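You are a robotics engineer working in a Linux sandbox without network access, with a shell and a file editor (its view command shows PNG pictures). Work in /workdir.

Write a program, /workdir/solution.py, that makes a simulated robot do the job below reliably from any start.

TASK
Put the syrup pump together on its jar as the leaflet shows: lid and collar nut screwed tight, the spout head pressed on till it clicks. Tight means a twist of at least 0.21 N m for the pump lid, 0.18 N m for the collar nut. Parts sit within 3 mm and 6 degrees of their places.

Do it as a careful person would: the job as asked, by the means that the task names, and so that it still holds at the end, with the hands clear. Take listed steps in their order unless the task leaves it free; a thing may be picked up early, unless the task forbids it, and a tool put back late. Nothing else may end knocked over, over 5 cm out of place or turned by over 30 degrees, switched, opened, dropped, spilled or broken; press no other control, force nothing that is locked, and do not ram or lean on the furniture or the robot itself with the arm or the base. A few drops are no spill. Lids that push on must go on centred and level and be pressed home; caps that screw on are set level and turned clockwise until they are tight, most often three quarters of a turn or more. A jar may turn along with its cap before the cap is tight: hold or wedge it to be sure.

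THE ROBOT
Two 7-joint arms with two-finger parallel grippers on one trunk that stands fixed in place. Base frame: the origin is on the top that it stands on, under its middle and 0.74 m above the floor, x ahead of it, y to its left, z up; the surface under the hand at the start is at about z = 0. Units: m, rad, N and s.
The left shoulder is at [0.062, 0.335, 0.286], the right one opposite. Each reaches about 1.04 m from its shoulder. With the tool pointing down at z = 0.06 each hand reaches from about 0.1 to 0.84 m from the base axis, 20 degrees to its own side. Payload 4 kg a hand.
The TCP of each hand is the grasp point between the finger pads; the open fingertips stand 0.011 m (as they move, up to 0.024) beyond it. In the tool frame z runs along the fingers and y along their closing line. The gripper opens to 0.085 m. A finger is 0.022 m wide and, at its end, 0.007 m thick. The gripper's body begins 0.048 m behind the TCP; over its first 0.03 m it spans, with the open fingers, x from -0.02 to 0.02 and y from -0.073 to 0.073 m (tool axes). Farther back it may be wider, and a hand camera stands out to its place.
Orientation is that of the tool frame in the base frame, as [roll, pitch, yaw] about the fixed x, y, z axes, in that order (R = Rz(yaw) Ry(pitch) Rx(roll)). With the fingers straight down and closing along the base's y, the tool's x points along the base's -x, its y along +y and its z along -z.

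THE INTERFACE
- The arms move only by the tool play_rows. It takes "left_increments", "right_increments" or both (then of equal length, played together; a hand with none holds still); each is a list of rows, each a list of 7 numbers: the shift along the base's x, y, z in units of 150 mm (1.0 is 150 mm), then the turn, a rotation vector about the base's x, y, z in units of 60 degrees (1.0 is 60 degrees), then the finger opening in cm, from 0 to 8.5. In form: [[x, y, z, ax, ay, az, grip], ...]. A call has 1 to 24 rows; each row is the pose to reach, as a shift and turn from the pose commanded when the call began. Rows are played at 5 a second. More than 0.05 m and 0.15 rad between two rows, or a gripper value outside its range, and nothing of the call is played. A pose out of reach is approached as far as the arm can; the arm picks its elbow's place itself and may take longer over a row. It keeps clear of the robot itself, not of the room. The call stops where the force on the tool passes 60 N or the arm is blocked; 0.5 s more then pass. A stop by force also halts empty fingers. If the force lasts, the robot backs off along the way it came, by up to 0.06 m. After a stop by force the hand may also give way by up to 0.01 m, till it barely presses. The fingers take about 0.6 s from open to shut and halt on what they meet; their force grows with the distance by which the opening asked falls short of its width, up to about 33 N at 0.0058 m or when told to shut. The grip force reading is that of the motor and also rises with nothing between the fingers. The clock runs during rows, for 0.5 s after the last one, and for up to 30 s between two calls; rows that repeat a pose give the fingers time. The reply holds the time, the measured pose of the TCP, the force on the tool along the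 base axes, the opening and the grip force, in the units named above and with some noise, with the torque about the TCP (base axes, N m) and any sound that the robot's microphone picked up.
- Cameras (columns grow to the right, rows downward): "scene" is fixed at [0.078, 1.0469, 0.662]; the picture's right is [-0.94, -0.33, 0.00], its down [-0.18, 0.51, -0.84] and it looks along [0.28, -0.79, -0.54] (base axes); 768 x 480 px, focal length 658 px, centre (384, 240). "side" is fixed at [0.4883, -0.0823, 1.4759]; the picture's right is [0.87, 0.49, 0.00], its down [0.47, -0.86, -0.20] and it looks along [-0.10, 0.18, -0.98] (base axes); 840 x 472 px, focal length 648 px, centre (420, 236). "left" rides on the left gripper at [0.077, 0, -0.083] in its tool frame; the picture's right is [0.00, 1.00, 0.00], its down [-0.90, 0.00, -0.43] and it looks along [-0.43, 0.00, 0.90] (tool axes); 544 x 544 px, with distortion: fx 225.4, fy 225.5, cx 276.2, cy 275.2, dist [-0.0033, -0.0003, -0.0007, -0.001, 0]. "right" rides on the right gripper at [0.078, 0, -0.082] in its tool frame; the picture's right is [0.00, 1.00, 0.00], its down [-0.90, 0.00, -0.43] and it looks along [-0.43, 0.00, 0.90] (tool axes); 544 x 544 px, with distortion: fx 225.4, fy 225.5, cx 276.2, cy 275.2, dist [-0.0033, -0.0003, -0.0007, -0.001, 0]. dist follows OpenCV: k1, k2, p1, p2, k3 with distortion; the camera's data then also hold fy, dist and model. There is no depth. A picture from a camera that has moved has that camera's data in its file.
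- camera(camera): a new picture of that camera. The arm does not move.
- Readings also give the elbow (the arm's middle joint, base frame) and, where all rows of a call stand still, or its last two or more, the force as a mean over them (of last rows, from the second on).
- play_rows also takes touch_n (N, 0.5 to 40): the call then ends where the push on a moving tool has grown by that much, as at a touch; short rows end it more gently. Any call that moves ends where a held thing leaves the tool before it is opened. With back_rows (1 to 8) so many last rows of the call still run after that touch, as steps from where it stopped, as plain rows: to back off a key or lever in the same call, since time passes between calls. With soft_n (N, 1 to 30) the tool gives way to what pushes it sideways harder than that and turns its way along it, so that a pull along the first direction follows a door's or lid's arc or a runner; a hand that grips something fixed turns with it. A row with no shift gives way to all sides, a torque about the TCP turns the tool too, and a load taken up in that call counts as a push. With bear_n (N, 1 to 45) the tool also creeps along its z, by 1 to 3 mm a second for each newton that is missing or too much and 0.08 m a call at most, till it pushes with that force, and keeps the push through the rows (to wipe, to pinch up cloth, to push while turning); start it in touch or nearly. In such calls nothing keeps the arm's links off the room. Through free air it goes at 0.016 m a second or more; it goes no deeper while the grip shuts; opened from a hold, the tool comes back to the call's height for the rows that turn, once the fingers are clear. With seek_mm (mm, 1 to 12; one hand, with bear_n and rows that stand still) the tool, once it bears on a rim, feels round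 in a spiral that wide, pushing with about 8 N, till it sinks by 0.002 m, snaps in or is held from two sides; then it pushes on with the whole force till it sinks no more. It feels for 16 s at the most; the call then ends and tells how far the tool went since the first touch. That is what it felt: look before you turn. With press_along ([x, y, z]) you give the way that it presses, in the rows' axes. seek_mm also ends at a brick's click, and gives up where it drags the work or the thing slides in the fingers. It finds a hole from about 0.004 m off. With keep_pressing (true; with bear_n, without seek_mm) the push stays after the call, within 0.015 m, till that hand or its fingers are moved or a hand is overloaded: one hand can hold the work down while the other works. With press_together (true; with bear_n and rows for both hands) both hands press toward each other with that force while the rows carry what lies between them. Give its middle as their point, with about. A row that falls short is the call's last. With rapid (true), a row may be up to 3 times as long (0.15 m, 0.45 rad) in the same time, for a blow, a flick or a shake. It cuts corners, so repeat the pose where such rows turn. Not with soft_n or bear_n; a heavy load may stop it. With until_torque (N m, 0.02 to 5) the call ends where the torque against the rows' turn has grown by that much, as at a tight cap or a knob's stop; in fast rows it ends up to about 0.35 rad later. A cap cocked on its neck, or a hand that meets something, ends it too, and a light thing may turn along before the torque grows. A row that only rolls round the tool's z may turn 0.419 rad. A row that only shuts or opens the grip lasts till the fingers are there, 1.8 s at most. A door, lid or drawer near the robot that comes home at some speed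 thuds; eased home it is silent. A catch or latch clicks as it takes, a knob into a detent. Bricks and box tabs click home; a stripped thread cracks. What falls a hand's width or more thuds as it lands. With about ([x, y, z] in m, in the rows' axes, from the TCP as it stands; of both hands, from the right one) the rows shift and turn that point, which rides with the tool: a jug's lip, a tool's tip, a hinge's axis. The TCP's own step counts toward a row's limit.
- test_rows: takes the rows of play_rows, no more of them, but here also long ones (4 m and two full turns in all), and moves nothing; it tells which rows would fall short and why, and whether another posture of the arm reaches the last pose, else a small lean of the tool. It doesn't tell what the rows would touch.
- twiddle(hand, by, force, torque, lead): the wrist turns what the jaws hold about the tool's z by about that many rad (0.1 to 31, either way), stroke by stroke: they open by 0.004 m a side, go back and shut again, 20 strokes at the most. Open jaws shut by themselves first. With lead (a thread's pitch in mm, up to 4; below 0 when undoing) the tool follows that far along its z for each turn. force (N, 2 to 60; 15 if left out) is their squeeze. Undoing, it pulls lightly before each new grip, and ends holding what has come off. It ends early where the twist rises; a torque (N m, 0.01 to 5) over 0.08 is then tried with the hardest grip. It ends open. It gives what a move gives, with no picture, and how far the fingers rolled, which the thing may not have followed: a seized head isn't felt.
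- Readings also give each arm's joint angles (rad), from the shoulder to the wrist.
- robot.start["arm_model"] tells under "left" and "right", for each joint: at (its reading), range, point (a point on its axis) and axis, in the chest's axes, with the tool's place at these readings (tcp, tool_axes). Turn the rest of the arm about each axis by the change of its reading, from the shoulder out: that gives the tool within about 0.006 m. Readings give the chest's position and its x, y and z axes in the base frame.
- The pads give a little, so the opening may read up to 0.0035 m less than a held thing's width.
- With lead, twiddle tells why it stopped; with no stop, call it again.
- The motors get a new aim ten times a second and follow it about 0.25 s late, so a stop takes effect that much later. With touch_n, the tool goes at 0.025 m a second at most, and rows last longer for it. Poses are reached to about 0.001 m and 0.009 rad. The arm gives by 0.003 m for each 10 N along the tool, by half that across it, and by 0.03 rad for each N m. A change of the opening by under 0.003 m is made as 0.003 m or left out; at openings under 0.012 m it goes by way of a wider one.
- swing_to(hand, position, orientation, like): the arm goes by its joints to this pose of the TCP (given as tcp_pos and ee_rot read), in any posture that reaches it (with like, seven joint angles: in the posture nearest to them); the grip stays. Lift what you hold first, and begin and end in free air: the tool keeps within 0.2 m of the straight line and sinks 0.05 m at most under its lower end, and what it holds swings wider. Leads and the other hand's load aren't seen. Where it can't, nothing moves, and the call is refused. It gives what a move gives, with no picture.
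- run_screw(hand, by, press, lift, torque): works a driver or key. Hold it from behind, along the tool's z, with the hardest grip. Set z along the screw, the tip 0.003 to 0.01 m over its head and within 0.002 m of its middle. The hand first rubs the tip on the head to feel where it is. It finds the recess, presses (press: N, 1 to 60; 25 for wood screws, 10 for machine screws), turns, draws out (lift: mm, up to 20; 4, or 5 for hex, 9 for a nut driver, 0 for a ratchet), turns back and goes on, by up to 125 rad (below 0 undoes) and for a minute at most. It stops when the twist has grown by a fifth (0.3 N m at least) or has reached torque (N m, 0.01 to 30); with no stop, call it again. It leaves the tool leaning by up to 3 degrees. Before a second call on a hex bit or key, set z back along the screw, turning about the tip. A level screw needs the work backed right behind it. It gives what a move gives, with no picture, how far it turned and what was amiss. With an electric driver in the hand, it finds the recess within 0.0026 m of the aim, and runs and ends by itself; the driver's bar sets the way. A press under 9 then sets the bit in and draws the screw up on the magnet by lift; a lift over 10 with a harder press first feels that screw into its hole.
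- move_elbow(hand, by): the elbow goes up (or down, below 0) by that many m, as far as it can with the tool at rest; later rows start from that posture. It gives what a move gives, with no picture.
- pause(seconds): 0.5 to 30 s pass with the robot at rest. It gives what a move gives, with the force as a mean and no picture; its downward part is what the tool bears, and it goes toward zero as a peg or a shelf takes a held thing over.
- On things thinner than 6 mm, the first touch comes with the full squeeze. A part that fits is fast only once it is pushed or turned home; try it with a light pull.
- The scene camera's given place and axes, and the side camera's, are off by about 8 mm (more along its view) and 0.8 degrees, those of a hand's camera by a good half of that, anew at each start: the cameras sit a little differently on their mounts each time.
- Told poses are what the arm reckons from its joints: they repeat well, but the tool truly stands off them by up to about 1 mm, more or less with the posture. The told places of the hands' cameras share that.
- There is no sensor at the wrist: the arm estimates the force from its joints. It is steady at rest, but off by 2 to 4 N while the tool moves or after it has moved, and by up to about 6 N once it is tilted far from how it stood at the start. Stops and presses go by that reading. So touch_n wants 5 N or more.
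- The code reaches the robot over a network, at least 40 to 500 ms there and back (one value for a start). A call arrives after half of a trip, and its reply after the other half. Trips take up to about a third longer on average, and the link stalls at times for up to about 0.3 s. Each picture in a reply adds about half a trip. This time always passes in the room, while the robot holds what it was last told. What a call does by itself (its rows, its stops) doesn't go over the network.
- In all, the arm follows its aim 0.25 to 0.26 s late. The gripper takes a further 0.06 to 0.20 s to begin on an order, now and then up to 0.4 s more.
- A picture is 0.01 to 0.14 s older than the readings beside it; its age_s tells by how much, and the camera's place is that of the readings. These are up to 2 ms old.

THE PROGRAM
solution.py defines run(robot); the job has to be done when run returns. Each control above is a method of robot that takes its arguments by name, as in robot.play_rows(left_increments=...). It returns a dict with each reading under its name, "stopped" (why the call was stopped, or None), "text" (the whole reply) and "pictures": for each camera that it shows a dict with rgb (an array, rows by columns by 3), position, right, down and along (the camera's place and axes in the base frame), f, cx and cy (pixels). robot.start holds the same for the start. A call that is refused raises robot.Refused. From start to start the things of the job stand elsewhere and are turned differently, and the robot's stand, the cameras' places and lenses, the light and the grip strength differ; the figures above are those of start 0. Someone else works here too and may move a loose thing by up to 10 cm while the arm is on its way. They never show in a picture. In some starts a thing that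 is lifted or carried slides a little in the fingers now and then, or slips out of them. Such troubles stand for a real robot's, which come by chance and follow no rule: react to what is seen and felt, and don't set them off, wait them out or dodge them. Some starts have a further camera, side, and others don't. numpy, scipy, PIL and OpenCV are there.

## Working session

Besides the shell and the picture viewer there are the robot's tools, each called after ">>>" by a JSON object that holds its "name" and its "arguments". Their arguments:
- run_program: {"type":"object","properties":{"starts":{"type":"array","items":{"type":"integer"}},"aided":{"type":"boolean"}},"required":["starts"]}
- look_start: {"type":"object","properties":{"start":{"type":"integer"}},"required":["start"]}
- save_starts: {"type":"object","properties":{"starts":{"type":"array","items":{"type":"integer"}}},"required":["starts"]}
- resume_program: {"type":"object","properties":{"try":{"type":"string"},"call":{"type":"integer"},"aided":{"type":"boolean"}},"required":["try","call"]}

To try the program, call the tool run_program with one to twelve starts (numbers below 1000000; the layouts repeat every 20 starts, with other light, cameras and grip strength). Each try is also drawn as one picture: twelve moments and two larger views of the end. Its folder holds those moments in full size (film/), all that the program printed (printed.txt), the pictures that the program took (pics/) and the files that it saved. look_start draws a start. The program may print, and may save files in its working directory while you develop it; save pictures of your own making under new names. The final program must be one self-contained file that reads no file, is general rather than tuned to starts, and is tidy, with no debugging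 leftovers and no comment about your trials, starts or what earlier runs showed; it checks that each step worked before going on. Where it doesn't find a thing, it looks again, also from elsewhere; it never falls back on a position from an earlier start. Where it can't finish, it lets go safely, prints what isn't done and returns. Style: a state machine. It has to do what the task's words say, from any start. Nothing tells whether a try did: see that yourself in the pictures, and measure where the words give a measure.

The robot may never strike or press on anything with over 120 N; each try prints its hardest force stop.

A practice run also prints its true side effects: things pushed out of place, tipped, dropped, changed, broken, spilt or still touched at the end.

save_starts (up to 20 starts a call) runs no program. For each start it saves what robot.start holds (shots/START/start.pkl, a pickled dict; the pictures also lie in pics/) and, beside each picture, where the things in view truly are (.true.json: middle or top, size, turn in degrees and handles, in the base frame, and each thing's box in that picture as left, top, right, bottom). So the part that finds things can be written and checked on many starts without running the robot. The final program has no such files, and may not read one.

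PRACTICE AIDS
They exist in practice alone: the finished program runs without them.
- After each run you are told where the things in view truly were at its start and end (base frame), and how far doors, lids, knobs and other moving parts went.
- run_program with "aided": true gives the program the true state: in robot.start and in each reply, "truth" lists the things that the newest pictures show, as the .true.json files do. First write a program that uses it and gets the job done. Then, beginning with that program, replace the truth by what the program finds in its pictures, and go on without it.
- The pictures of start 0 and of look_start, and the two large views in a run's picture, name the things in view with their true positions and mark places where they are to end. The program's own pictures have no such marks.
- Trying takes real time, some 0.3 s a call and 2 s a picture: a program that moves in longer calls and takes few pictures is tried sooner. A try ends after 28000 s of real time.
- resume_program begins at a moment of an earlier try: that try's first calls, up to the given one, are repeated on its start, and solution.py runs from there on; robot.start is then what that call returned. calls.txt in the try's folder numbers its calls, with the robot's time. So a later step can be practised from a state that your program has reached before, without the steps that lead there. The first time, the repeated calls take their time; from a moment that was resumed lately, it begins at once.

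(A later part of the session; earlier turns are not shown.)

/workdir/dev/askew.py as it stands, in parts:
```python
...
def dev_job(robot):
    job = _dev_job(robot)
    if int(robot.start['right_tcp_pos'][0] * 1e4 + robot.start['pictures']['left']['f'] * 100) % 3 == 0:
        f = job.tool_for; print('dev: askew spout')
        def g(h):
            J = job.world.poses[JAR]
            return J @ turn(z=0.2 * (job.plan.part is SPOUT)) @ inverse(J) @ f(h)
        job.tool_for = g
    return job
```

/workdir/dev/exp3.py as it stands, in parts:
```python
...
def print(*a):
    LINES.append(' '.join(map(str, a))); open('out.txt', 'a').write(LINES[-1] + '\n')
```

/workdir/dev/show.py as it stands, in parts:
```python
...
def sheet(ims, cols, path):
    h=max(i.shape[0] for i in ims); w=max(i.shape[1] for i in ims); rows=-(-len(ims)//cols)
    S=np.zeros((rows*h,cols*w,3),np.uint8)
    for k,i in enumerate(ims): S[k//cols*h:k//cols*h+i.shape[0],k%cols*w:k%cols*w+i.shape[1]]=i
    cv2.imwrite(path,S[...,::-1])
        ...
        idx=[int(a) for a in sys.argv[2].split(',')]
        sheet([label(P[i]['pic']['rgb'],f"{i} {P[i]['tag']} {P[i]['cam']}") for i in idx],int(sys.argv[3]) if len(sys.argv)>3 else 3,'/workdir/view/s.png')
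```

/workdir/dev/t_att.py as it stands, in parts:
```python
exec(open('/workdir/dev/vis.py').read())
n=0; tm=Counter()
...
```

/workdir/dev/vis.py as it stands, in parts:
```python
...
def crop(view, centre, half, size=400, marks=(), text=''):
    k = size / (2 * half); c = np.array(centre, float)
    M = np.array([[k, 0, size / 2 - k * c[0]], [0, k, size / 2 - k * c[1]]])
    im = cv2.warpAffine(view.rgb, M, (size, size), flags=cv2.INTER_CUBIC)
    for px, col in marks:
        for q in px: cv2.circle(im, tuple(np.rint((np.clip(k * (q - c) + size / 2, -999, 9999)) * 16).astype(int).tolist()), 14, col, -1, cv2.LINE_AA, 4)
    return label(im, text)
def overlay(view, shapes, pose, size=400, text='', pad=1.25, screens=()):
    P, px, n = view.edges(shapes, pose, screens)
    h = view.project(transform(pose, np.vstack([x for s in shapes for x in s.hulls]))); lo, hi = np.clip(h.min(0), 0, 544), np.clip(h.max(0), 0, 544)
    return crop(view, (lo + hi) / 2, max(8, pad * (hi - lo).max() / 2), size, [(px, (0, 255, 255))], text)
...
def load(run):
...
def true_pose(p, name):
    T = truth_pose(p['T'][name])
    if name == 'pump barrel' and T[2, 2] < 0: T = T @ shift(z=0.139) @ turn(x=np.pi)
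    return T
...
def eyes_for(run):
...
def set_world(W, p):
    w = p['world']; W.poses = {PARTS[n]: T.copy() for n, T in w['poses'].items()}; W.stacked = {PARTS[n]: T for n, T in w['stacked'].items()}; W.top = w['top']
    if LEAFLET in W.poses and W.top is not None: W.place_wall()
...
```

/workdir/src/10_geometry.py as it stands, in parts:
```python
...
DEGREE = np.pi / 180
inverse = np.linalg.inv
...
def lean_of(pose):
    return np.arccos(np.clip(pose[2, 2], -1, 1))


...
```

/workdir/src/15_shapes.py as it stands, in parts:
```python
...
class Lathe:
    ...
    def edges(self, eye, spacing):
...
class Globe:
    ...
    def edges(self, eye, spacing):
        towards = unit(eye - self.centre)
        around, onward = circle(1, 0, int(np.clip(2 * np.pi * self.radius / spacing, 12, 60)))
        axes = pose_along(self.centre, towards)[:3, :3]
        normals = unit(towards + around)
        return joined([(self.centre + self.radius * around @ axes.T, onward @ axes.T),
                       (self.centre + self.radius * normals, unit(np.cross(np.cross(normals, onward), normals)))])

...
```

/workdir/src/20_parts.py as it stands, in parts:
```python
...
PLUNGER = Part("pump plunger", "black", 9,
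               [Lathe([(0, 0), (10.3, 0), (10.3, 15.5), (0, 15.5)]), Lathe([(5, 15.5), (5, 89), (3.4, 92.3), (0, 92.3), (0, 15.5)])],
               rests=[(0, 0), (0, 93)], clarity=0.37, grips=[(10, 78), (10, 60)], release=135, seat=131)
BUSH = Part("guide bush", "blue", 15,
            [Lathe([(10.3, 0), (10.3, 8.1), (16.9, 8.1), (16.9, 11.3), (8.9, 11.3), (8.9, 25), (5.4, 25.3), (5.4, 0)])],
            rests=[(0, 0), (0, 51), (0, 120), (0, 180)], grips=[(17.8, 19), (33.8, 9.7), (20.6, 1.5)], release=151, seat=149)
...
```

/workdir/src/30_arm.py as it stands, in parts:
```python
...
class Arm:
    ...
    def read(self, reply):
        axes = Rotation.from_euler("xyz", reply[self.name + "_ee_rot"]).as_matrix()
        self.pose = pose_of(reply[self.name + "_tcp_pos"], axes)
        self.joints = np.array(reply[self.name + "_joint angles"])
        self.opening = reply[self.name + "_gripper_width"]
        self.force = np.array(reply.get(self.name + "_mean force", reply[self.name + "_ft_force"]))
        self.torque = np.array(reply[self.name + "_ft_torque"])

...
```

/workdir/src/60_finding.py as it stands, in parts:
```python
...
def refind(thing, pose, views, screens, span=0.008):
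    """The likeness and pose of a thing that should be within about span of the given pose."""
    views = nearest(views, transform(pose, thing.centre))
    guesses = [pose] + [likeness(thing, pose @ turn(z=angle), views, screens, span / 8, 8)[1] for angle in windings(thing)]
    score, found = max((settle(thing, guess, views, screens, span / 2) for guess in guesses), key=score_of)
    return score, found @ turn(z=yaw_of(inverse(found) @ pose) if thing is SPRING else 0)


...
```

>>> {"name": "run_program", "arguments": {"starts": [84,85,86,87,88,89,90,92,93,94,95,98], "aided": true}}

```text
start 84: the program ran to its end; ended at 841 s after 441 calls; force stops 0; side effects: none; picture: runs/015_start84/film.png
truly, at the start (base frame, m): syrup jar middle [0.174, -0.012, 0.058], turned 79.0 degrees; pump barrel middle [0.293, -0.306, 0.014], turned -89.0 degrees; valve ball middle [0.215, -0.289, 0.007], turned 9.0 degrees; pump spring middle [0.252, -0.205, 0.023], turned -66.0 degrees; pump plunger middle [0.349, -0.206, 0.054], turned -93.0 degrees; guide bush middle [0.523, -0.121, 0.013], turned 121.0 degrees; portion ring middle [0.17, -0.171, 0.008], turned -82.0 degrees; pump lid middle [0.162, 0.194, 0.022], turned 85.0 degrees; collar nut middle [0.236, 0.385, 0.014], turned -131.0 degrees; spout head middle [0.413, 0.063, 0.013], turned -138.0 degrees; drain rack middle [0.351, -0.181, 0.027], turned -93.0 degrees; leaflet middle [0.461, 0.402, 0.133], turned -79.0 degrees
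truly, at the end (base frame, m): syrup jar middle [0.173, -0.012, 0.058], turned 79.0 degrees; pump barrel middle [0.173, -0.012, 0.088], turned -120.0 degrees; pump spring middle [0.173, -0.013, 0.109], turned -56.0 degrees; pump plunger middle [0.173, -0.012, 0.177], turned -93.0 degrees; guide bush middle [0.174, -0.012, 0.162], turned 121.0 degrees; portion ring middle [0.174, -0.012, 0.182], turned -99.0 degrees; pump lid middle [0.173, -0.012, 0.127], turned -69.0 degrees; collar nut middle [0.173, -0.012, 0.15], turned -137.0 degrees; spout head middle [0.178, 0.02, 0.224], turned 81.0 degrees
align: a move ended early: practice drop
align: a move ended early: practice drop
the pump is put together

start 85: the program ran to its end; ended at 638 s after 351 calls; force stops 0; side effects: none; picture: runs/015_start85/film.png
truly, at the start (base frame, m): syrup jar middle [0.195, 0.096, 0.058], turned -156.0 degrees; pump barrel middle [0.511, -0.142, 0.014], turned 105.0 degrees; valve ball middle [0.289, 0.229, 0.007], turned -61.0 degrees; pump spring middle [0.407, 0.169, 0.023], turned -105.0 degrees; pump plunger middle [0.449, -0.008, 0.054], turned -93.0 degrees; guide bush middle [0.277, -0.033, 0.013], turned -28.0 degrees; portion ring middle [0.28, -0.107, 0.008], turned -22.0 degrees; pump lid middle [0.302, 0.368, 0.022], turned 88.0 degrees; collar nut middle [0.219, 0.25, 0.014], turned -27.0 degrees; spout head middle [0.131, 0.532, 0.013], turned 34.0 degrees; leaflet middle [0.565, 0.4, 0.133], turned -92.0 degrees; drain rack middle [0.45, 0.016, 0.027], turned -93.0 degrees
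truly, at the end (base frame, m): syrup jar middle [0.195, 0.096, 0.058], turned -156.0 degrees; pump barrel middle [0.195, 0.097, 0.088], turned 150.0 degrees; valve ball middle [0.195, 0.097, 0.091], turned -158.0 degrees; pump spring middle [0.195, 0.097, 0.109], turned -89.0 degrees; pump plunger middle [0.342, 0.01, 0.008], turned -130.0 degrees; guide bush middle [0.521, -0.24, 0.013], turned -28.0 degrees; portion ring middle [0.28, -0.107, 0.008], turned -22.0 degrees; pump lid middle [0.195, 0.096, 0.127], turned -135.0 degrees; collar nut middle [0.219, 0.25, 0.014], turned -27.0 degrees; spout head middle [0.131, 0.532, 0.013], turned 34.0 degrees
align: a move ended early: practice drop
choose: no hand can take the pump plunger as it lies
choose: no hand can take the pump plunger as it lies
choose: no hand can take the pump plunger as it lies
choose: no hand can take the pump plunger as it lies
choose: no hand can take the pump plunger as it lies
not done: pump plunger, guide bush, collar nut, portion ring, spout head

start 86: the program ran to its end; ended at 741 s after 407 calls; force stops 0; side effects: none; picture: runs/015_start86/film.png
truly, at the start (base frame, m): syrup jar middle [0.373, 0.082, 0.058], turned -80.0 degrees; pump barrel middle [0.434, -0.132, 0.016], turned -27.0 degrees; valve ball middle [0.431, -0.383, 0.007], turned 87.0 degrees; pump spring middle [0.489, -0.291, 0.023], turned 59.0 degrees; pump plunger middle [0.371, -0.21, 0.054], turned -91.0 degrees; guide bush middle [0.219, -0.306, 0.013], turned -83.0 degrees; portion ring middle [0.442, -0.273, 0.008], turned -125.0 degrees; pump lid middle [0.374, 0.304, 0.022], turned -87.0 degrees; collar nut middle [0.192, 0.177, 0.014], turned 124.0 degrees; spout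 head middle [0.194, 0.044, 0.013], turned -132.0 degrees; leaflet middle [0.629, 0.252, 0.133], turned -94.0 degrees; drain rack middle [0.372, -0.185, 0.027], turned -91.0 degrees
truly, at the end (base frame, m): syrup jar middle [0.373, 0.082, 0.058], turned -80.0 degrees; pump barrel middle [0.373, 0.082, 0.088], turned -153.0 degrees; valve ball middle [0.373, 0.082, 0.091], turned -121.0 degrees; pump spring middle [0.372, 0.082, 0.109], turned 63.0 degrees; pump plunger middle [0.372, 0.081, 0.177], turned -90.0 degrees; guide bush middle [0.372, 0.081, 0.162], turned -116.0 degrees; portion ring middle [0.373, 0.081, 0.182], turned -125.0 degrees; pump lid middle [0.373, 0.082, 0.127], turned 87.0 degrees; collar nut middle [0.373, 0.082, 0.15], turned 90.0 degrees; spout head middle [0.376, 0.049, 0.224], turned -83.0 degrees
align: a move ended early: practice drop
align: a move ended early: practice drop
the pump is put together

start 87: the program ran to its end; ended at 944 s after 471 calls; force stops 0; side effects: none; picture: runs/015_start87/film.png
truly, at the start (base frame, m): syrup jar middle [0.257, 0.205, 0.058], turned -45.0 degrees; pump barrel middle [0.329, -0.202, 0.014], turned 163.0 degrees; valve ball middle [0.228, -0.136, 0.007], turned 91.0 degrees; pump spring middle [0.403, 0.017, 0.023], turned 124.0 degrees; pump plunger middle [0.424, -0.162, 0.054], turned -107.0 degrees; guide bush middle [0.318, -0.147, 0.013], turned -120.0 degrees; portion ring middle [0.174, 0.062, 0.008], turned -142.0 degrees; pump lid middle [0.266, 0.427, 0.022], turned 49.0 degrees; collar nut middle [0.562, 0.111, 0.014], turned 9.0 degrees; spout head middle [0.428, 0.178, 0.013], turned -110.0 degrees; drain rack middle [0.432, -0.138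, 0.027], turned -107.0 degrees; leaflet middle [0.638, 0.409, 0.133], turned -90.0 degrees
truly, at the end (base frame, m): syrup jar middle [0.256, 0.205, 0.058], turned -45.0 degrees; pump barrel middle [0.257, 0.205, 0.088], turned 126.0 degrees; valve ball middle [0.257, 0.205, 0.091], turned 51.0 degrees; pump spring middle [0.257, 0.204, 0.109], turned 130.0 degrees; pump plunger middle [0.257, 0.205, 0.177], turned -97.0 degrees; guide bush middle [0.257, 0.205, 0.162], turned -114.0 degrees; portion ring middle [0.258, 0.205, 0.182], turned -142.0 degrees; pump lid middle [0.256, 0.205, 0.127], turned -131.0 degrees; collar nut middle [0.256, 0.205, 0.15], turned 84.0 degrees; spout head middle [0.279, 0.182, 0.224], turned -46.0 degrees; drain rack middle [0.432, -0.138, 0.027], turned -107.0 degrees
approach: the collar nut is not where it was
align: a move ended early: practice drop
insert: the collar nut stands 12 mm high
align: a move ended early: practice drop
the pump is put together

start 88: the program ran to its end; ended at 1502 s after 882 calls; force stops 0; side effects: pump collar is still touched; picture: runs/015_start88/film.png
truly, at the start (base frame, m): syrup jar middle [0.274, 0.041, 0.058], turned -86.0 degrees; pump barrel middle [0.331, -0.34, 0.014], turned -36.0 degrees; valve ball middle [0.188, -0.103, 0.007], turned -76.0 degrees; pump spring middle [0.561, -0.142, 0.023], turned -16.0 degrees; pump plunger middle [0.329, -0.186, 0.054], turned -88.0 degrees; guide bush middle [0.415, -0.23, 0.013], turned -130.0 degrees; portion ring middle [0.269, -0.288, 0.008], turned 75.0 degrees; pump lid middle [0.332, 0.223, 0.022], turned 6.0 degrees; collar nut middle [0.156, 0.282, 0.014], turned -1.0 degrees; spout head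 middle [0.503, -0.036, 0.013], turned -59.0 degrees; drain rack middle [0.328, -0.161, 0.027], turned -88.0 degrees; leaflet middle [0.637, 0.293, 0.133], turned -89.0 degrees
truly, at the end (base frame, m): syrup jar middle [0.276, 0.042, 0.058], turned -90.0 degrees; pump barrel middle [0.275, 0.042, 0.087], turned -153.0 degrees; valve ball middle [0.275, 0.042, 0.091], turned 136.0 degrees; pump spring middle [0.275, 0.042, 0.108], turned -63.0 degrees; pump plunger middle [0.276, 0.042, 0.176], turned -178.0 degrees; guide bush middle [0.276, 0.042, 0.156], turned -156.0 degrees; portion ring middle [0.269, -0.288, 0.008], turned 75.0 degrees; pump lid middle [0.276, 0.042, 0.127], turned -168.0 degrees; collar nut middle [0.276, 0.042, 0.156], turned -126.0 degrees; spout head middle [0.503, -0.036, 0.013], turned -59.0 degrees; drain rack middle [0.328, -0.162, 0.027], turned -88.0 degrees; leaflet middle [0.637, 0.293, 0.133], turned -89.0 degrees
align: a move ended early: practice drop
align: a move ended early: practice drop
grip: the fingers did not get hold of the guide bush
approach: the collar nut is not where it was
check: the collar nut is not in its place
check: the collar nut is not in its place
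check: the collar nut is not in its place
check: the collar nut is not in its place
check: the collar nut is not in its place
check: the collar nut is not in its place
check: the collar nut is not in its place
check: the collar nut is not in its place
check: the collar nut is not in its place
check: the collar nut is not in its place
check: the collar nut is not in its place
check: the collar nut is not in its place
check: the collar nut is not in its place
check: the collar nut is not in its place
check: the collar nut is not in its place
check: the collar nut is not in its place
Traceback (most recent call last):
  File "solution.py", line 2209, in run
    try: job.run()
         ~~~~~~~^^
  File "solution.py", line 1674, in run
    state = state()
  File "solution.py", line 2198, in g
    if spy.last['clock'] > 1500: raise RuntimeError('dev time limit')
                                 ^^^^^^^^^^^^^^^^^^^^^^^^^^^^^^^^^^^^
RuntimeError: dev time limit

start 89: the program ran to its end; ended at 1544 s after 756 calls; force stops 0; side effects: none; picture: runs/015_start89/film.png
truly, at the start (base frame, m): syrup jar middle [0.384, 0.086, 0.058], turned -90.0 degrees; pump barrel middle [0.251, 0.051, 0.014], turned 161.0 degrees; valve ball middle [0.437, -0.016, 0.007], turned 36.0 degrees; pump spring middle [0.281, -0.167, 0.023], turned 126.0 degrees; pump plunger middle [0.428, -0.225, 0.054], turned -78.0 degrees; guide bush middle [0.327, -0.065, 0.013], turned 158.0 degrees; portion ring middle [0.272, -0.229, 0.008], turned 0.0 degrees; pump lid middle [0.411, 0.307, 0.022], turned -22.0 degrees; collar nut middle [0.218, -0.077, 0.014], turned -111.0 degrees; spout head middle [0.251, 0.246, 0.013], turned 159.0 degrees; drain rack middle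 [0.423, -0.201, 0.027], turned -78.0 degrees; leaflet middle [0.648, 0.344, 0.133], turned -86.0 degrees
truly, at the end (base frame, m): syrup jar middle [0.385, 0.085, 0.058], turned -90.0 degrees; pump barrel middle [0.384, 0.086, 0.088], turned 145.0 degrees; valve ball middle [0.384, 0.086, 0.091], turned 9.0 degrees; pump spring middle [0.385, 0.087, 0.109], turned 102.0 degrees; pump plunger middle [0.384, 0.067, 0.162], turned -77.0 degrees; guide bush middle [0.327, -0.065, 0.013], turned 158.0 degrees; portion ring middle [0.272, -0.229, 0.008], turned 0.0 degrees; pump lid middle [0.385, 0.085, 0.127], turned 158.0 degrees; collar nut middle [0.218, -0.077, 0.014], turned -111.0 degrees; spout head middle [0.251, 0.246, 0.013], turned 159.0 degrees
align: a move ended early: practice drop
approach: the pump lid is not where it was
approach: the pump lid is not where it was
check: the pump plunger is not in its place
choose: no hand can take the pump plunger as it lies
approach: the pump plunger is not where it was
check: the pump plunger is not in its place
check: the pump plunger is not in its place
check: the pump plunger is not in its place
check: the pump plunger is not in its place
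check: the pump plunger is not in its place
choose: no hand can take the pump plunger as it lies
check: the pump plunger is not in its place
check: the pump plunger is not in its place
check: the pump plunger is not in its place
Traceback (most recent call last):
  File "solution.py", line 2209, in run
    try: job.run()
         ~~~~~~~^^
  File "solution.py", line 1674, in run
    state = state()
  File "solution.py", line 2198, in g
    if spy.last['clock'] > 1500: raise RuntimeError('dev time limit')
                                 ^^^^^^^^^^^^^^^^^^^^^^^^^^^^^^^^^^^^
RuntimeError: dev time limit

start 90: the program ran to its end; ended at 1406 s after 693 calls; force stops 0; side effects: none; picture: runs/015_start90/film.png
truly, at the start (base frame, m): syrup jar middle [0.352, 0.222, 0.058], turned 90.0 degrees; pump barrel middle [0.146, -0.002, 0.014], turned -89.0 degrees; valve ball middle [0.343, -0.238, 0.007], turned 65.0 degrees; pump spring middle [0.18, 0.115, 0.023], turned -78.0 degrees; pump plunger middle [0.309, -0.032, 0.054], turned -105.0 degrees; guide bush middle [0.539, 0.086, 0.013], turned 104.0 degrees; portion ring middle [0.27, -0.157, 0.008], turned -136.0 degrees; pump lid middle [0.347, 0.384, 0.022], turned 83.0 degrees; collar nut middle [0.194, 0.225, 0.014], turned 11.0 degrees; spout head middle [0.152, 0.451, 0.013], turned -132.0 degrees; leaflet middle [0.541, 0.367, 0.133], turned -90.0 degrees; drain rack middle [0.315, -0.007, 0.027], turned -105.0 degrees
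truly, at the end (base frame, m): syrup jar middle [0.352, 0.222, 0.058], turned 91.0 degrees; pump barrel middle [0.352, 0.223, 0.088], turned -45.0 degrees; valve ball middle [0.352, 0.223, 0.091], turned 51.0 degrees; pump spring middle [0.352, 0.224, 0.109], turned -136.0 degrees; pump plunger middle [0.353, 0.223, 0.177], turned -117.0 degrees; guide bush middle [0.352, 0.223, 0.162], turned 146.0 degrees; portion ring middle [0.353, 0.224, 0.182], turned -136.0 degrees; pump lid middle [0.352, 0.222, 0.127], turned -102.0 degrees; collar nut middle [0.352, 0.222, 0.15], turned -23.0 degrees; spout head middle [0.352, 0.256, 0.223], turned 91.0 degrees
align: a move ended early: practice drop
check: the pump spring is not in the barrel
approach: the pump spring is not where it was
approach: the pump spring is not where it was
approach: the pump spring is not where it was
align: a move ended early: practice drop
the pump is put together

start 92: the program ran to its end; ended at 878 s after 510 calls; force stops 0; side effects: none; picture: runs/015_start92/film.png
truly, at the start (base frame, m): syrup jar middle [0.448, -0.124, 0.058], turned 80.0 degrees; pump barrel middle [0.257, -0.122, 0.016], turned -2.0 degrees; valve ball middle [0.247, -0.03, 0.015], turned 36.0 degrees; pump spring middle [0.392, 0.19, 0.023], turned -53.0 degrees; pump plunger middle [0.225, -0.08, 0.054], turned -144.0 degrees; guide bush middle [0.621, -0.039, 0.013], turned -103.0 degrees; portion ring middle [0.517, 0.127, 0.008], turned 164.0 degrees; pump lid middle [0.736, -0.102, 0.022], turned 69.0 degrees; collar nut middle [0.421, 0.04, 0.014], turned -56.0 degrees; spout head middle [0.549, 0.219, 0.013], turned 13.0 degrees; leaflet middle [0.623, -0.339, 0.133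], turned -177.0 degrees; drain rack middle [0.245, -0.065, 0.027], turned -144.0 degrees
truly, at the end (base frame, m): syrup jar middle [0.448, -0.124, 0.058], turned 80.0 degrees; pump barrel middle [0.448, -0.123, 0.088], turned -23.0 degrees; valve ball middle [0.448, -0.123, 0.091], turned 6.0 degrees; pump spring middle [0.449, -0.123, 0.109], turned -74.0 degrees; pump plunger middle [0.449, -0.123, 0.177], turned -154.0 degrees; guide bush middle [0.449, -0.123, 0.162], turned -104.0 degrees; portion ring middle [0.449, -0.123, 0.182], turned 164.0 degrees; pump lid middle [0.448, -0.124, 0.127], turned -108.0 degrees; collar nut middle [0.448, -0.124, 0.15], turned 153.0 degrees; spout head middle [0.454, -0.091, 0.223], turned 81.0 degrees
align: a move ended early: practice drop
align: a move ended early: practice drop
the pump is put together

start 93: the program ran to its end; ended at 792 s after 413 calls; force stops 0; side effects: none; picture: runs/015_start93/film.png
truly, at the start (base frame, m): syrup jar middle [0.531, 0.027, 0.058], turned 167.0 degrees; pump barrel middle [0.376, -0.184, 0.014], turned -140.0 degrees; valve ball middle [0.24, -0.05, 0.007], turned 110.0 degrees; pump spring middle [0.317, 0.079, 0.023], turned -89.0 degrees; pump plunger middle [0.176, -0.153, 0.054], turned -170.0 degrees; guide bush middle [0.442, -0.187, 0.013], turned -39.0 degrees; portion ring middle [0.37, 0.022, 0.008], turned -17.0 degrees; pump lid middle [0.745, -0.063, 0.022], turned 95.0 degrees; collar nut middle [0.474, -0.106, 0.014], turned -17.0 degrees; spout head middle [0.674, 0.14, 0.013], turned -97.0 degrees; leaflet middle [0.758, -0.333, 0.133], turned 178.0 degrees; drain rack middle [0.201, -0.149, 0.027], turned -170.0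 degrees
truly, at the end (base frame, m): syrup jar middle [0.531, 0.026, 0.058], turned 167.0 degrees; pump barrel middle [0.531, 0.026, 0.088], turned -120.0 degrees; pump spring middle [0.53, 0.026, 0.109], turned -99.0 degrees; pump plunger middle [0.531, 0.025, 0.177], turned -71.0 degrees; guide bush middle [0.531, 0.026, 0.162], turned -45.0 degrees; portion ring middle [0.531, 0.026, 0.182], turned -17.0 degrees; pump lid middle [0.531, 0.026, 0.127], turned -85.0 degrees; collar nut middle [0.531, 0.026, 0.15], turned -21.0 degrees; spout head middle [0.499, 0.033, 0.223], turned 167.0 degrees
align: a move ended early: practice drop
align: a move ended early: practice drop
the pump is put together

start 94: the program ran to its end; ended at 833 s after 452 calls; force stops 0; side effects: none; picture: runs/015_start94/film.png
truly, at the start (base frame, m): syrup jar middle [0.171, 0.081, 0.058], turned 98.0 degrees; pump barrel middle [0.482, -0.011, 0.014], turned -170.0 degrees; valve ball middle [0.192, -0.025, 0.007], turned -128.0 degrees; pump spring middle [0.201, -0.107, 0.023], turned -161.0 degrees; pump plunger middle [0.451, -0.096, 0.054], turned -57.0 degrees; guide bush middle [0.273, -0.215, 0.013], turned 63.0 degrees; portion ring middle [0.44, -0.241, 0.008], turned 176.0 degrees; pump lid middle [0.337, 0.393, 0.022], turned 157.0 degrees; collar nut middle [0.205, 0.235, 0.014], turned 26.0 degrees; spout head middle [0.295, 0.18, 0.013], turned 101.0 degrees; drain rack middle [0.438, -0.074, 0.027], turned -57.0 degrees; leaflet middle [0.636, 0.44, 0.133], turned -92.0 degrees
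truly, at the end (base frame, m): syrup jar middle [0.171, 0.081, 0.058], turned 97.0 degrees; pump barrel middle [0.171, 0.081, 0.088], turned -108.0 degrees; valve ball middle [0.171, 0.081, 0.091], turned -120.0 degrees; pump spring middle [0.17, 0.081, 0.109], turned -174.0 degrees; pump plunger middle [0.17, 0.081, 0.177], turned -64.0 degrees; guide bush middle [0.17, 0.081, 0.162], turned 62.0 degrees; portion ring middle [0.17, 0.081, 0.182], turned 176.0 degrees; pump lid middle [0.171, 0.081, 0.127], turned -40.0 degrees; collar nut middle [0.171, 0.081, 0.15], turned -133.0 degrees; spout head middle [0.167, 0.113, 0.223], turned 95.0 degrees
align: a move ended early: practice drop
align: a move ended early: practice drop
the pump is put together

start 95: the program ran to its end; ended at 844 s after 475 calls; force stops 0; side effects: none; picture: runs/015_start95/film.png
truly, at the start (base frame, m): syrup jar middle [0.265, 0.141, 0.058], turned 114.0 degrees; pump barrel middle [0.275, -0.241, 0.014], turned -91.0 degrees; valve ball middle [0.239, -0.18, 0.007], turned 149.0 degrees; pump spring middle [0.254, 0.005, 0.023], turned 11.0 degrees; pump plunger middle [0.347, -0.146, 0.054], turned -91.0 degrees; guide bush middle [0.425, 0.015, 0.013], turned 78.0 degrees; portion ring middle [0.21, -0.059, 0.008], turned -70.0 degrees; pump lid middle [0.319, 0.35, 0.022], turned -107.0 degrees; collar nut middle [0.114, 0.129, 0.014], turned 116.0 degrees; spout head middle [0.177, 0.345, 0.013], turned 32.0 degrees; leaflet middle [0.546, 0.346, 0.133], turned -87.0 degrees; drain rack middle [0.348, -0.121, 0.027], turned -91.0 degrees
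truly, at the end (base frame, m): syrup jar middle [0.266, 0.14, 0.058], turned 114.0 degrees; pump barrel middle [0.266, 0.141, 0.088], turned 103.0 degrees; valve ball middle [0.266, 0.141, 0.091], turned -132.0 degrees; pump spring middle [0.265, 0.141, 0.109], turned 5.0 degrees; pump plunger middle [0.266, 0.141, 0.177], turned -90.0 degrees; guide bush middle [0.266, 0.141, 0.162], turned 77.0 degrees; portion ring middle [0.266, 0.141, 0.182], turned -70.0 degrees; pump lid middle [0.266, 0.14, 0.127], turned 57.0 degrees; collar nut middle [0.266, 0.14, 0.15], turned 96.0 degrees; spout head middle [0.253, 0.17, 0.223], turned 113.0 degrees
align: a move ended early: practice drop
align: a move ended early: practice drop
the pump is put together

start 98: the program ran to its end; ended at 828 s after 453 calls; force stops 0; side effects: none; picture: runs/015_start98/film.png
truly, at the start (base frame, m): syrup jar middle [0.373, 0.254, 0.058], turned -96.0 degrees; pump barrel middle [0.3, 0.072, 0.014], turned 151.0 degrees; valve ball middle [0.207, 0.108, 0.007], turned -166.0 degrees; pump spring middle [0.47, -0.113, 0.023], turned 27.0 degrees; pump plunger middle [0.276, -0.156, 0.054], turned -97.0 degrees; guide bush middle [0.414, -0.015, 0.013], turned 87.0 degrees; portion ring middle [0.217, 0.076, 0.008], turned -14.0 degrees; pump lid middle [0.367, 0.44, 0.022], turned 94.0 degrees; collar nut middle [0.176, 0.009, 0.014], turned -116.0 degrees; spout head middle [0.19, 0.355, 0.013], turned 30.0 degrees; leaflet middle [0.609, 0.334, 0.133], turned -103.0 degrees; drain rack middle [0.279, -0.131, 0.027], turned -97.0 degrees
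truly, at the end (base frame, m): syrup jar middle [0.373, 0.254, 0.058], turned -96.0 degrees; pump barrel middle [0.373, 0.254, 0.088], turned 142.0 degrees; valve ball middle [0.373, 0.254, 0.091], turned 165.0 degrees; pump spring middle [0.374, 0.254, 0.109], turned 11.0 degrees; pump plunger middle [0.374, 0.255, 0.177], turned -166.0 degrees; guide bush middle [0.374, 0.254, 0.162], turned 84.0 degrees; portion ring middle [0.374, 0.254, 0.182], turned -16.0 degrees; pump lid middle [0.373, 0.254, 0.127], turned -83.0 degrees; collar nut middle [0.373, 0.254, 0.15], turned -123.0 degrees; spout head middle [0.371, 0.223, 0.224], turned -95.0 degrees; leaflet middle [0.609, 0.334, 0.133], turned -103.0 degrees
align: a move ended early: practice drop
align: a move ended early: practice drop
the pump is put together
```

```bash
cd /workdir; cat dev/log.sh; grep -n "PRACTICE" runs/015_*/out.txt | cut -c10-120; echo; grep -n "plunger" runs/015_start85/out.txt | tail -22 | cut -c1-170
```

```text
#!/bin/bash
# usage: dev/log.sh run from to  (call numbers)
awk -v a=$2 -v b=$3 '/^#[0-9]/{n=substr($1,2)+0} n>=a && n<=b' /workdir/runs/$1/out.txt | grep -v "^       [a-z]" | sed 's/; the commanded pose.*//; s/the force on the tool changed by as much as was asked/TOUCH/; s/np.float64//g' | cut -c1-${4:-190}
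start84/out.txt:25:      PRACTICE DROP pump lid row 4/8 at [209.9  84.9 172.4]
start84/out.txt:254:      PRACTICE DROP spout head row 6/21 at [295.8 188.1  89.4]
start85/out.txt:118:      PRACTICE DROP pump plunger row 5/8 at [234.3  81.  252.2]
start86/out.txt:82:      PRACTICE DROP valve ball row 1/16 at [ 360.  -323.3   84.4]
start86/out.txt:159:      PRACTICE DROP guide bush row 4/12 at [ 313.1 -112.6  102.1]
start87/out.txt:185:      PRACTICE DROP collar nut row 1/8 at [392.8 167.4 111.4]
start87/out.txt:295:      PRACTICE DROP spout head row 8/36 at [390.7 285.2  89.3]
start88/out.txt:124:      PRACTICE DROP pump plunger row 6/8 at [277.3  38.6 260.1]
start88/out.txt:175:      PRACTICE DROP guide bush row 6/10 at [298.8  -8.  230.6]
start89/out.txt:25:      PRACTICE DROP pump lid row 3/6 at [389.3 173.4 162.6]
start90/out.txt:111:      PRACTICE DROP pump spring row 2/8 at [260.2 161.7 136.5]
start90/out.txt:398:      PRACTICE DROP portion ring row 6/12 at [329.8 116.1 142.4]
start92/out.txt:169:      PRACTICE DROP pump plunger row 4/7 at [ 408.  -111.   253.9]
start92/out.txt:237:      PRACTICE DROP collar nut row 4/7 at [443.3 -89.6 274.3]
start93/out.txt:25:      PRACTICE DROP pump lid row 1/8 at [683.1 -53.7  99.2]
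start93/out.txt:160:      PRACTICE DROP guide bush row 4/9 at [506.  -31.3 211.5]
start94/out.txt:86:      PRACTICE DROP valve ball row 1/6 at [188.7  -5.4 160.5]
start94/out.txt:182:      PRACTICE DROP collar nut row 4/7 at [182.9 112.2 268.8]
start95/out.txt:78:      PRACTICE DROP pump barrel row 6/31 at [ 507.7 -171.7  214.5]
start95/out.txt:272:      PRACTICE DROP spout head row 5/12 at [378.6  33.8 146.4]
start98/out.txt:107:      PRACTICE DROP pump spring row 1/11 at [450.8 -37.6 110.8]
start98/out.txt:194:      PRACTICE DROP collar nut row 1/11 at [228.4  73.3  93.9]

215:#314 t=570 choose pump plunger
216:      plan left pump plunger cost 5.72 tilt 90 to lean 0 w 0.0100 final True cpu 0.2
217:#314 t=570 approach pump plunger
218:      refind pump plunger 1.68 err [-61.6  51.1  -3.8] 165.7deg
219:#317 t=573 choose pump plunger
220:choose: no hand can take the pump plunger as it lies
221:#317 t=573 recover pump plunger
222:#317 t=573 survey pump plunger
223:      on pump pump plunger 0.08 off [-0.1 -0.1  0.8] lean 0.8 yaw -0.0 err [-175.6  110.1  128.8] 94.6deg
234:       pump plunger [305.8  38.2  11.3] err [-59.3  48.    0.6] 175.5deg
237:#343 t=617 choose pump plunger
238:      plan left pump plunger cost 3.33 tilt 75 to lean 0 w 0.0100 final True cpu 0.8
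239:#343 t=617 approach pump plunger
240:      refind pump plunger 1.70 err [-60.8  50.4  -2.2] 172.9deg
241:#347 t=633 choose pump plunger
242:      plan left pump plunger cost 4.92 tilt 75 to lean 0 w 0.0100 final True cpu 0.3
243:#347 t=633 approach pump plunger
244:      refind pump plunger 1.69 err [-61.7  51.   -3.2] 167.2deg
245:#350 t=635 choose pump plunger
246:choose: no hand can take the pump plunger as it lies
247:#350 t=635 finish pump plunger
248:not done: pump plunger, guide bush, collar nut, portion ring, spout head
```

```bash
cd /workdir && grep -n "^#.*guide bush" runs/015_start88/out.txt | head -1; grep -v "^       [a-z]" runs/015_start88/out.txt | awk '/^#.*guide bush/{f=1} f' | head -90 | cut -c1-190
```

```text
165:#231 t=395 choose guide bush
#231 t=395 choose guide bush
      plan right guide bush cost 1.88 tilt 0 to lean 0 w 0.0178 final True cpu 1.4
#231 t=395 approach guide bush
      refind guide bush 0.99 err [-0.5  0.9 -0.4] 0.0deg
      refind guide bush 1.03 err [-0.5  1.  -0.2] 0.0deg
#240 t=417 grip guide bush
       #243 t=421.8 p=[0.4143, -0.2286, 0.0385] yaw=0.005 q7=-0.284 F=[0.3, -0.4, 0.2] T=[-0.09, 0.06, 0.2] w=0.0175 g=37.1
#243 t=422 lift guide bush
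#244 t=423 align guide bush
   #245 play_rows: heard: thud
      PRACTICE DROP guide bush row 6/10 at [298.8  -8.  230.6]
align: a move ended early: practice drop
#246 t=428 recover guide bush
#249 t=432 survey guide bush
      on pump guide bush 0.03 off [ 0.4  0.4 -3.3] lean 0.5 yaw 0.0 no truth
      top [-10. -65.  78.  60.] walls [(array([1., 0., 0.]), np.float64(0.7700000000000007))]
#276 t=478 choose guide bush
      plan left guide bush cost 1.91 tilt 15 to lean 0 w 0.0178 final True cpu 1.3
#276 t=478 approach guide bush
      refind guide bush 1.04 no truth
      refind guide bush 1.04 no truth
#283 t=496 grip guide bush
grip: the fingers did not get hold of the guide bush
#288 t=502 recover guide bush
#288 t=502 survey guide bush
      top [-10. -65.  78.  60.] walls [(array([1., 0., 0.]), np.float64(0.7700000000000007))]
#316 t=549 choose guide bush
      plan right guide bush cost 2.19 tilt 0 to lean 0 w 0.0178 final True cpu 1.2
#316 t=549 approach guide bush
      refind guide bush 1.04 no truth
      refind guide bush 1.02 no truth
#323 t=566 grip guide bush
       #326 t=570.2 p=[0.3442, -0.0614, 0.049] yaw=1.049 q7=0.066 F=[-0.4, -0.3, 6.3] T=[-0.14, 0.03, 0.06] w=0.0207 g=36.6
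#326 t=570 lift guide bush
#327 t=571 align guide bush
      held guide bush change [ 0.6 -0.   0.6] 0.0deg err [-1.3 -0.6  0.6] 179.8deg
      refind syrup jar 1.20 err [-0.8 -0.6 -0.6] 0.0deg
#331 t=575 insert guide bush
      lower #332 t=580.4 p=[0.2731, 0.0401, 0.186] yaw=1.049 q7=-0.145 F=[-0.6, 0.5, 4.1] T=[-0.24, 0.0, 0.17] w=0.0207 g=37.0 foot 147.1 err [-0.6 -0.3 -0.9] 179.8deg
#332 t=580 release guide bush
#335 t=583 check guide bush
      refind syrup jar 1.11 err [-0.8 -0.7 -0.5] 0.0deg
      on pump guide bush 1.10 off [-0.1 -0.   1.5] lean 0.9 yaw -0.0 err [-0.9 -0.6  2.5] 179.1deg
#337 t=584 choose collar nut
      plan left collar nut cost 2.34 tilt 30 to lean 0 w 0.0506 final True cpu 1.0
#337 t=584 approach collar nut
      refind collar nut 0.01 err [-12.7  98.7  -0.3] 0.0deg
      NOT THERE collar nut
approach: the collar nut is not where it was
#342 t=597 recover collar nut
#342 t=597 survey collar nut
      on pump collar nut 0.20 off [ 0.2 -0.3 -0.9] lean 1.2 yaw 0.0 err [ 111.2 -149.1  144.3] 1.2deg
      top [-10. -65.  78.  60.] walls [(array([1., 0., 0.]), np.float64(0.7700000000000007))]
#370 t=651 choose collar nut
      plan left collar nut cost 1.70 tilt 15 to lean 0 w 0.0506 final True cpu 1.4
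#370 t=651 approach collar nut
      refind collar nut 0.98 err [-0.6 -0.4 -0.4] 0.0deg
      refind collar nut 1.01 err [-0.6 -0.3 -0.5] 0.0deg
#377 t=668 grip collar nut
       #380 t=673.2 p=[0.1635, 0.1864, 0.0313] yaw=2.095 q7=2.313 F=[-0.5, -1.0, 2.2] T=[0.11, -0.08, 0.1] w=0.0519 g=36.3
#380 t=673 lift collar nut
#381 t=674 align collar nut
      held collar nut change [-0.3 -0.1 -0.2] 0.1deg err [-0.7  0.6  0.2] 0.3deg
      refind syrup jar 1.13 err [-0.7 -0.7 -0.5] 0.0deg
#386 t=688 insert collar nut
   #387 play_rows: stopped in row 23 (left hand): the force on the tool changed by as much as was asked; the commanded pose now lies on the row's line, as far along as the tool got
      lower #387 t=693.3 p=[0.2736, 0.038, 0.1765] yaw=1.307 q7=-2.564 F=[-0.7, 0.4, 3.2] T=[-0.14, -0.1, 0.05] w=0.0519 g=36.9 foot 145.2 err [-0.1 -0.8 -0.3] 0.3deg
#387 t=693 release collar nut
#390 t=696 check collar nut
      refind syrup jar 1.11 err [-0.8 -0.2 -0.8] 0.0deg
      on pump collar nut 0.90 off [0.4 0.9 0. ] lean 1.8 yaw 0.0 err [-0.7  0.3 -0.5] 1.8deg
#392 t=697 choose collar nut
      plan left collar nut cost 1.71 tilt 0 to lean -1 w 0.0506 final True cpu 0.4
#392 t=697 approach collar nut
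      refind syrup jar 1.13 err [-0.7  0.5 -0.7] 0.0deg
      refind syrup jar 1.11 err [-0.8  0.4 -0.7] 0.0deg
#398 t=704 grip collar nut
       #401 t=708.9 p=[0.2735, 0.0405, 0.1867] yaw=-0.005 q7=-1.072 F=[-1.0, -3.2, 0.6] T=[0.09, -0.06, -0.02] w=0.0515 g=37.0
#401 t=709 screw collar nut
   #402 play_rows: stopped in row 21 (left hand): the torque grew by the amount asked; the commanded pose is now the measured one
      twist 3.36 -> True total 2.86 #402 t=716.9 p=[0.2749, 0.0406, 0.1855] yaw=-2.862 q7=1.375 F=[-0.5, -2.6, 1.0] T=[0.05, -0.14, 0.19] w=0.0515 g=36.7
      twist 0.50 -> False total 3.35 #408 t=732.1 p=[0.275, 0.0405, 0.1843] yaw=0.002 q7=-1.07 F=[-2.6, 0.8, 16.1] T=[0.27, 0.08, 0.14] w=0.0515 g=37.2
   #409 play_rows: stopped in row 5 (left hand): the torque grew by the amount asked; the commanded pose is now the measured one
      twist 3.36 -> True total 3.92 #409 t=734.8 p=[0.2748, 0.04, 0.1842] yaw=-0.569 q7=-0.552 F=[-0.9, -1.6, 1.9] T=[0.36, -0.14, -0.06] w=0.0515 g=37.1
      twist 0.50 -> False total 4.41 #414 t=749.5 p=[0.2742, 0.0404, 0.1838] yaw=1.318 q7=-2.272 F=[-5.5, 2.7, 14.9] T=[0.2, 0.04, 0.16] w=0.0511 g=36.6
   #415 play_rows: stopped in row 2 (left hand): the torque grew by the amount asked; the commanded pose is now the measured one
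      twist 3.36 -> True total 4.48 #415 t=750.6 p=[0.2742, 0.0404, 0.1839] yaw=1.25 q7=-2.208 F=[-1.2, -1.6, 0.7] T=[0.37, -0.03, 0.07] w=0.0511 g=36.5
      twist 0.50 -> False total 4.97 #420 t=763.6 p=[0.2745, 0.0404, 0.1832] yaw=1.323 q7=-2.267 F=[-3.5, 3.4, 16.4] T=[0.12, 0.05, 0.17] w=0.0515 g=36.9
   #421 play_rows: stopped in row 3 (left hand): the torque grew by the amount asked; the commanded pose is now the measured one
      twist 3.36 -> True total 5.09 #421 t=764.8 p=[0.2743, 0.0399, 0.1829] yaw=1.211 q7=-2.162 F=[-1.2, -2.1, 0.3] T=[0.19, -0.1, -0.19] w=0.0515 g=36.3
```

```bash
cd /workdir && n=$(grep "^#.*choose pump plunger" runs/015_start89/out.txt | head -1 | sed 's/#\([0-9]*\).*/\1/'); dev/log.sh 015_start89 $((n-12)) $((n+75)) 200 | grep -v "top \[" | head -60
```

```text
#293 t=598 lift pump spring
#294 t=599 align pump spring
      refind syrup jar 1.09 err [-0.5  1.3 -0.6] 0.0deg
#298 t=604 insert pump spring
      lower #299 t=606.5 p=[0.3884, 0.0858, 0.1839] yaw=3.14 q7=2.138 F=[-0.3, -0.3, -0.6] T=[-0.08, 0.13, -0.1] w=0.0202 g=60.3 foot 135.2 err [ 0.1 -0.2 -2.3] 1.3deg
#299 t=606 release pump spring
#302 t=610 check pump spring
#302 t=610 check_bore pump spring
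      refind syrup jar 0.99 err [-0.5  0.9 -0.6] 0.0deg
      bore 0.33
#305 t=612 choose pump plunger
      plan right pump plunger cost 1.28 tilt 0 to lean 0 w 0.0100 final True cpu 1.9
#305 t=612 approach pump plunger
      refind pump plunger 0.86 err [ 0.9 -0.2 -0.2] 0.0deg
      refind pump plunger 1.01 err [ 0.7 -1.7 -0.2] 0.0deg
#312 t=626 grip pump plunger
       #315 t=631.1 p=[0.4285, -0.227, 0.0993] yaw=-1.625 q7=-1.447 F=[-1.4, -1.1, -0.9] T=[0.09, -0.14, 0.04] w=0.0101 g=61.0
#315 t=631 lift pump plunger
#316 t=632 align pump plunger
      held pump plunger change [ 0.1 -0.2 -0.1] 0.0deg err [-11.9   9.7  11.9] 18.9deg
      refind syrup jar 1.07 err [-0.3  0.6 -0.6] 0.0deg
#320 t=637 insert pump plunger
   #321 play_rows: stopped in row 9 (right hand): TOUCH
      lower #321 t=639.6 p=[0.385, 0.0864, 0.2343] yaw=-1.578 q7=-2.208 F=[-0.7, -0.6, -0.5] T=[0.15, -0.12, 0.07] w=0.0097 g=60.6 foot 143.0 err [-16.7  12.8   7.8] 26.9deg
      lower #322 t=641.1 p=[0.3841, 0.0853, 0.2194] yaw=-1.576 q7=-2.201 F=[-1.7, -0.6, 0.1] T=[-0.13, -0.24, 0.05] w=0.0097 g=60.6 foot 128.1 err [-18.4  14.2   4.9] 30.0deg
#322 t=641 release pump plunger
#325 t=644 check pump plunger
      refind syrup jar 1.05 err [-0.6  0.5 -0.6] 0.0deg
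      on pump pump plunger 0.34 off [-0.1 -0.   0.4] lean 0.9 yaw -0.0 err [-18.3  14.3  10.2] 30.2deg
      refind syrup jar 1.09 err [-0.4  0.9 -0.7] 0.0deg
      on pump pump plunger 0.27 off [-0.1 -0.  -0.6] lean 1.5 yaw -0.0 err [-18.1  14.8   9. ] 30.2deg
      refind syrup jar 1.09 err [-0.4  0.9 -0.7] 0.0deg
      on pump pump plunger 0.20 off [-0.1 -0.   0.7] lean 0.8 yaw -0.0 err [-18.2  14.7  10.4] 30.1deg
check: the pump plunger is not in its place
#334 t=658 survey pump plunger
      on pump pump plunger 0.18 off [-0.1 -0.1 -0.7] lean 1.4 yaw 0.0 err [-19.6  15.3   9.2] 30.1deg
#361 t=706 choose pump plunger
choose: no hand can take the pump plunger as it lies
#361 t=706 recover pump plunger
#361 t=706 survey pump plunger
      on pump pump plunger 0.17 off [-0.2 -0.1 -0.3] lean 1.4 yaw -0.0 err [-19.5  15.3   9.6] 31.3deg
```

```bash
cd /workdir && export OMP_NUM_THREADS=1 && cat > /tmp/t.py <<'EOF'
exec(open('/workdir/dev/vis.py').read())
ims=[]
P,eyes,look=eyes_for('015_start89'); W=eyes.world
p=[p for p in P if p['tag']=='align pump plunger'][0]; v=look(p); ins=p['world']['inside']; U=true_pose(p,'pump plunger')
print('true inside',inverse(v.tool)@U,'exp',ins, sep='\n')
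ims+=[crop(v,(272,300),150,400,[(v.edges(PLUNGER.shapes,v.tool@ins)[1],(0,255,255))],'89 held'),crop(v,(272,300),150,400,[(v.edges(PLUNGER.shapes,U)[1],(255,0,255))],'89 true')]
p=[p for p in P if p['tag']=='check pump plunger'][0]; v=look(p); ims+=[crop(v,(272,280),150,400,[],'89 check')]
L=pickle.load(open('/workdir/runs/015_start89/log.pkl','rb'))
for e in L:
    if 313<=e['n']<=320 and e['call']!='note': print(e['n'],e['call'],[(t['centre'],t['tilt']) for t in e['reply'].get('truth',[]) if t['name']=='pump plunger'], e['reply'].get('right_tcp_pos'))
P,eyes,look=eyes_for('015_start85'); W=eyes.world
p=[p for p in P if p['tag']=='approach pump plunger'][-1]; v=look(p); set_world(W,p); sc,T=eyes.refind(PLUNGER,[v]); print(lean_of(T)/DEGREE, T[:3,3], W.poses[PLUNGER][:3,3], lean_of(W.poses[PLUNGER])/DEGREE, p['T']['pump plunger'])
ims+=[overlay(v,PLUNGER.shapes,T,400,'85')]
P,eyes,look=eyes_for('015_start88'); W=eyes.world
for p in [p for p in P if p['tag']=='approach guide bush'][2:]:
    v=look(p); set_world(W,p); sc,T=eyes.refind(BUSH,[v]); print(T[:3,3],lean_of(T)/DEGREE); ims+=[overlay(v,BUSH.shapes,T,400,'88',pad=2)]
sheet(ims,4,'/workdir/view/s.png')
EOF
python3 /tmp/t.py
```

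```text
true inside
[[ 0.98 -0.2   0.07  0.01]
 [-0.21 -0.92  0.32 -0.01]
 [-0.   -0.32 -0.95  0.1 ]
 [ 0.    0.    0.    1.  ]]
exp
[[ 0.97 -0.26 -0.    0.  ]
 [-0.26 -0.97 -0.    0.  ]
 [-0.    0.   -1.    0.09]
 [ 0.    0.    0.    1.  ]]
313 play_rows [([0.428, -0.225, 0.054], 0)] [0.429, -0.2268, 0.129]
314 play_rows [([0.428, -0.225, 0.054], 0)] [0.4285, -0.2271, 0.0991]
315 play_rows [([0.429, -0.225, 0.054], 0)] [0.4285, -0.227, 0.0993]
316 play_rows [([0.429, -0.225, 0.058], 1)] [0.4284, -0.2269, 0.1196]
317 play_rows [([0.385, 0.074, 0.202], 20)] [0.3848, 0.0859, 0.2607]
318 play_rows [([0.385, 0.073, 0.201], 19)] [0.3849, 0.0854, 0.2602]
319 camera [([0.385, 0.073, 0.201], 19)] None
320 play_rows [([0.385, 0.073, 0.197], 20)] [0.385, 0.085, 0.2561]
98.59977767589625 [0.3  0.04 0.01] [0.3  0.04 0.01] 92.55887793617165 {'name': 'pump plunger', 'centre': [0.342, 0.01, 0.008], 'size': [0.021, 0.021, 0.092], 'yaw': -130.0, 'tilt': 94, 'foot_top_z': [-0.009, 0.026]}
[ 0.34 -0.06  0.01] 0.00013716027082224218
[ 0.34 -0.06  0.01] 0.0001621428323350974
[ 0.34 -0.06  0.01] 0.00022547384503758945
[ 0.34 -0.06  0.01] 0.0002412178756674458
```

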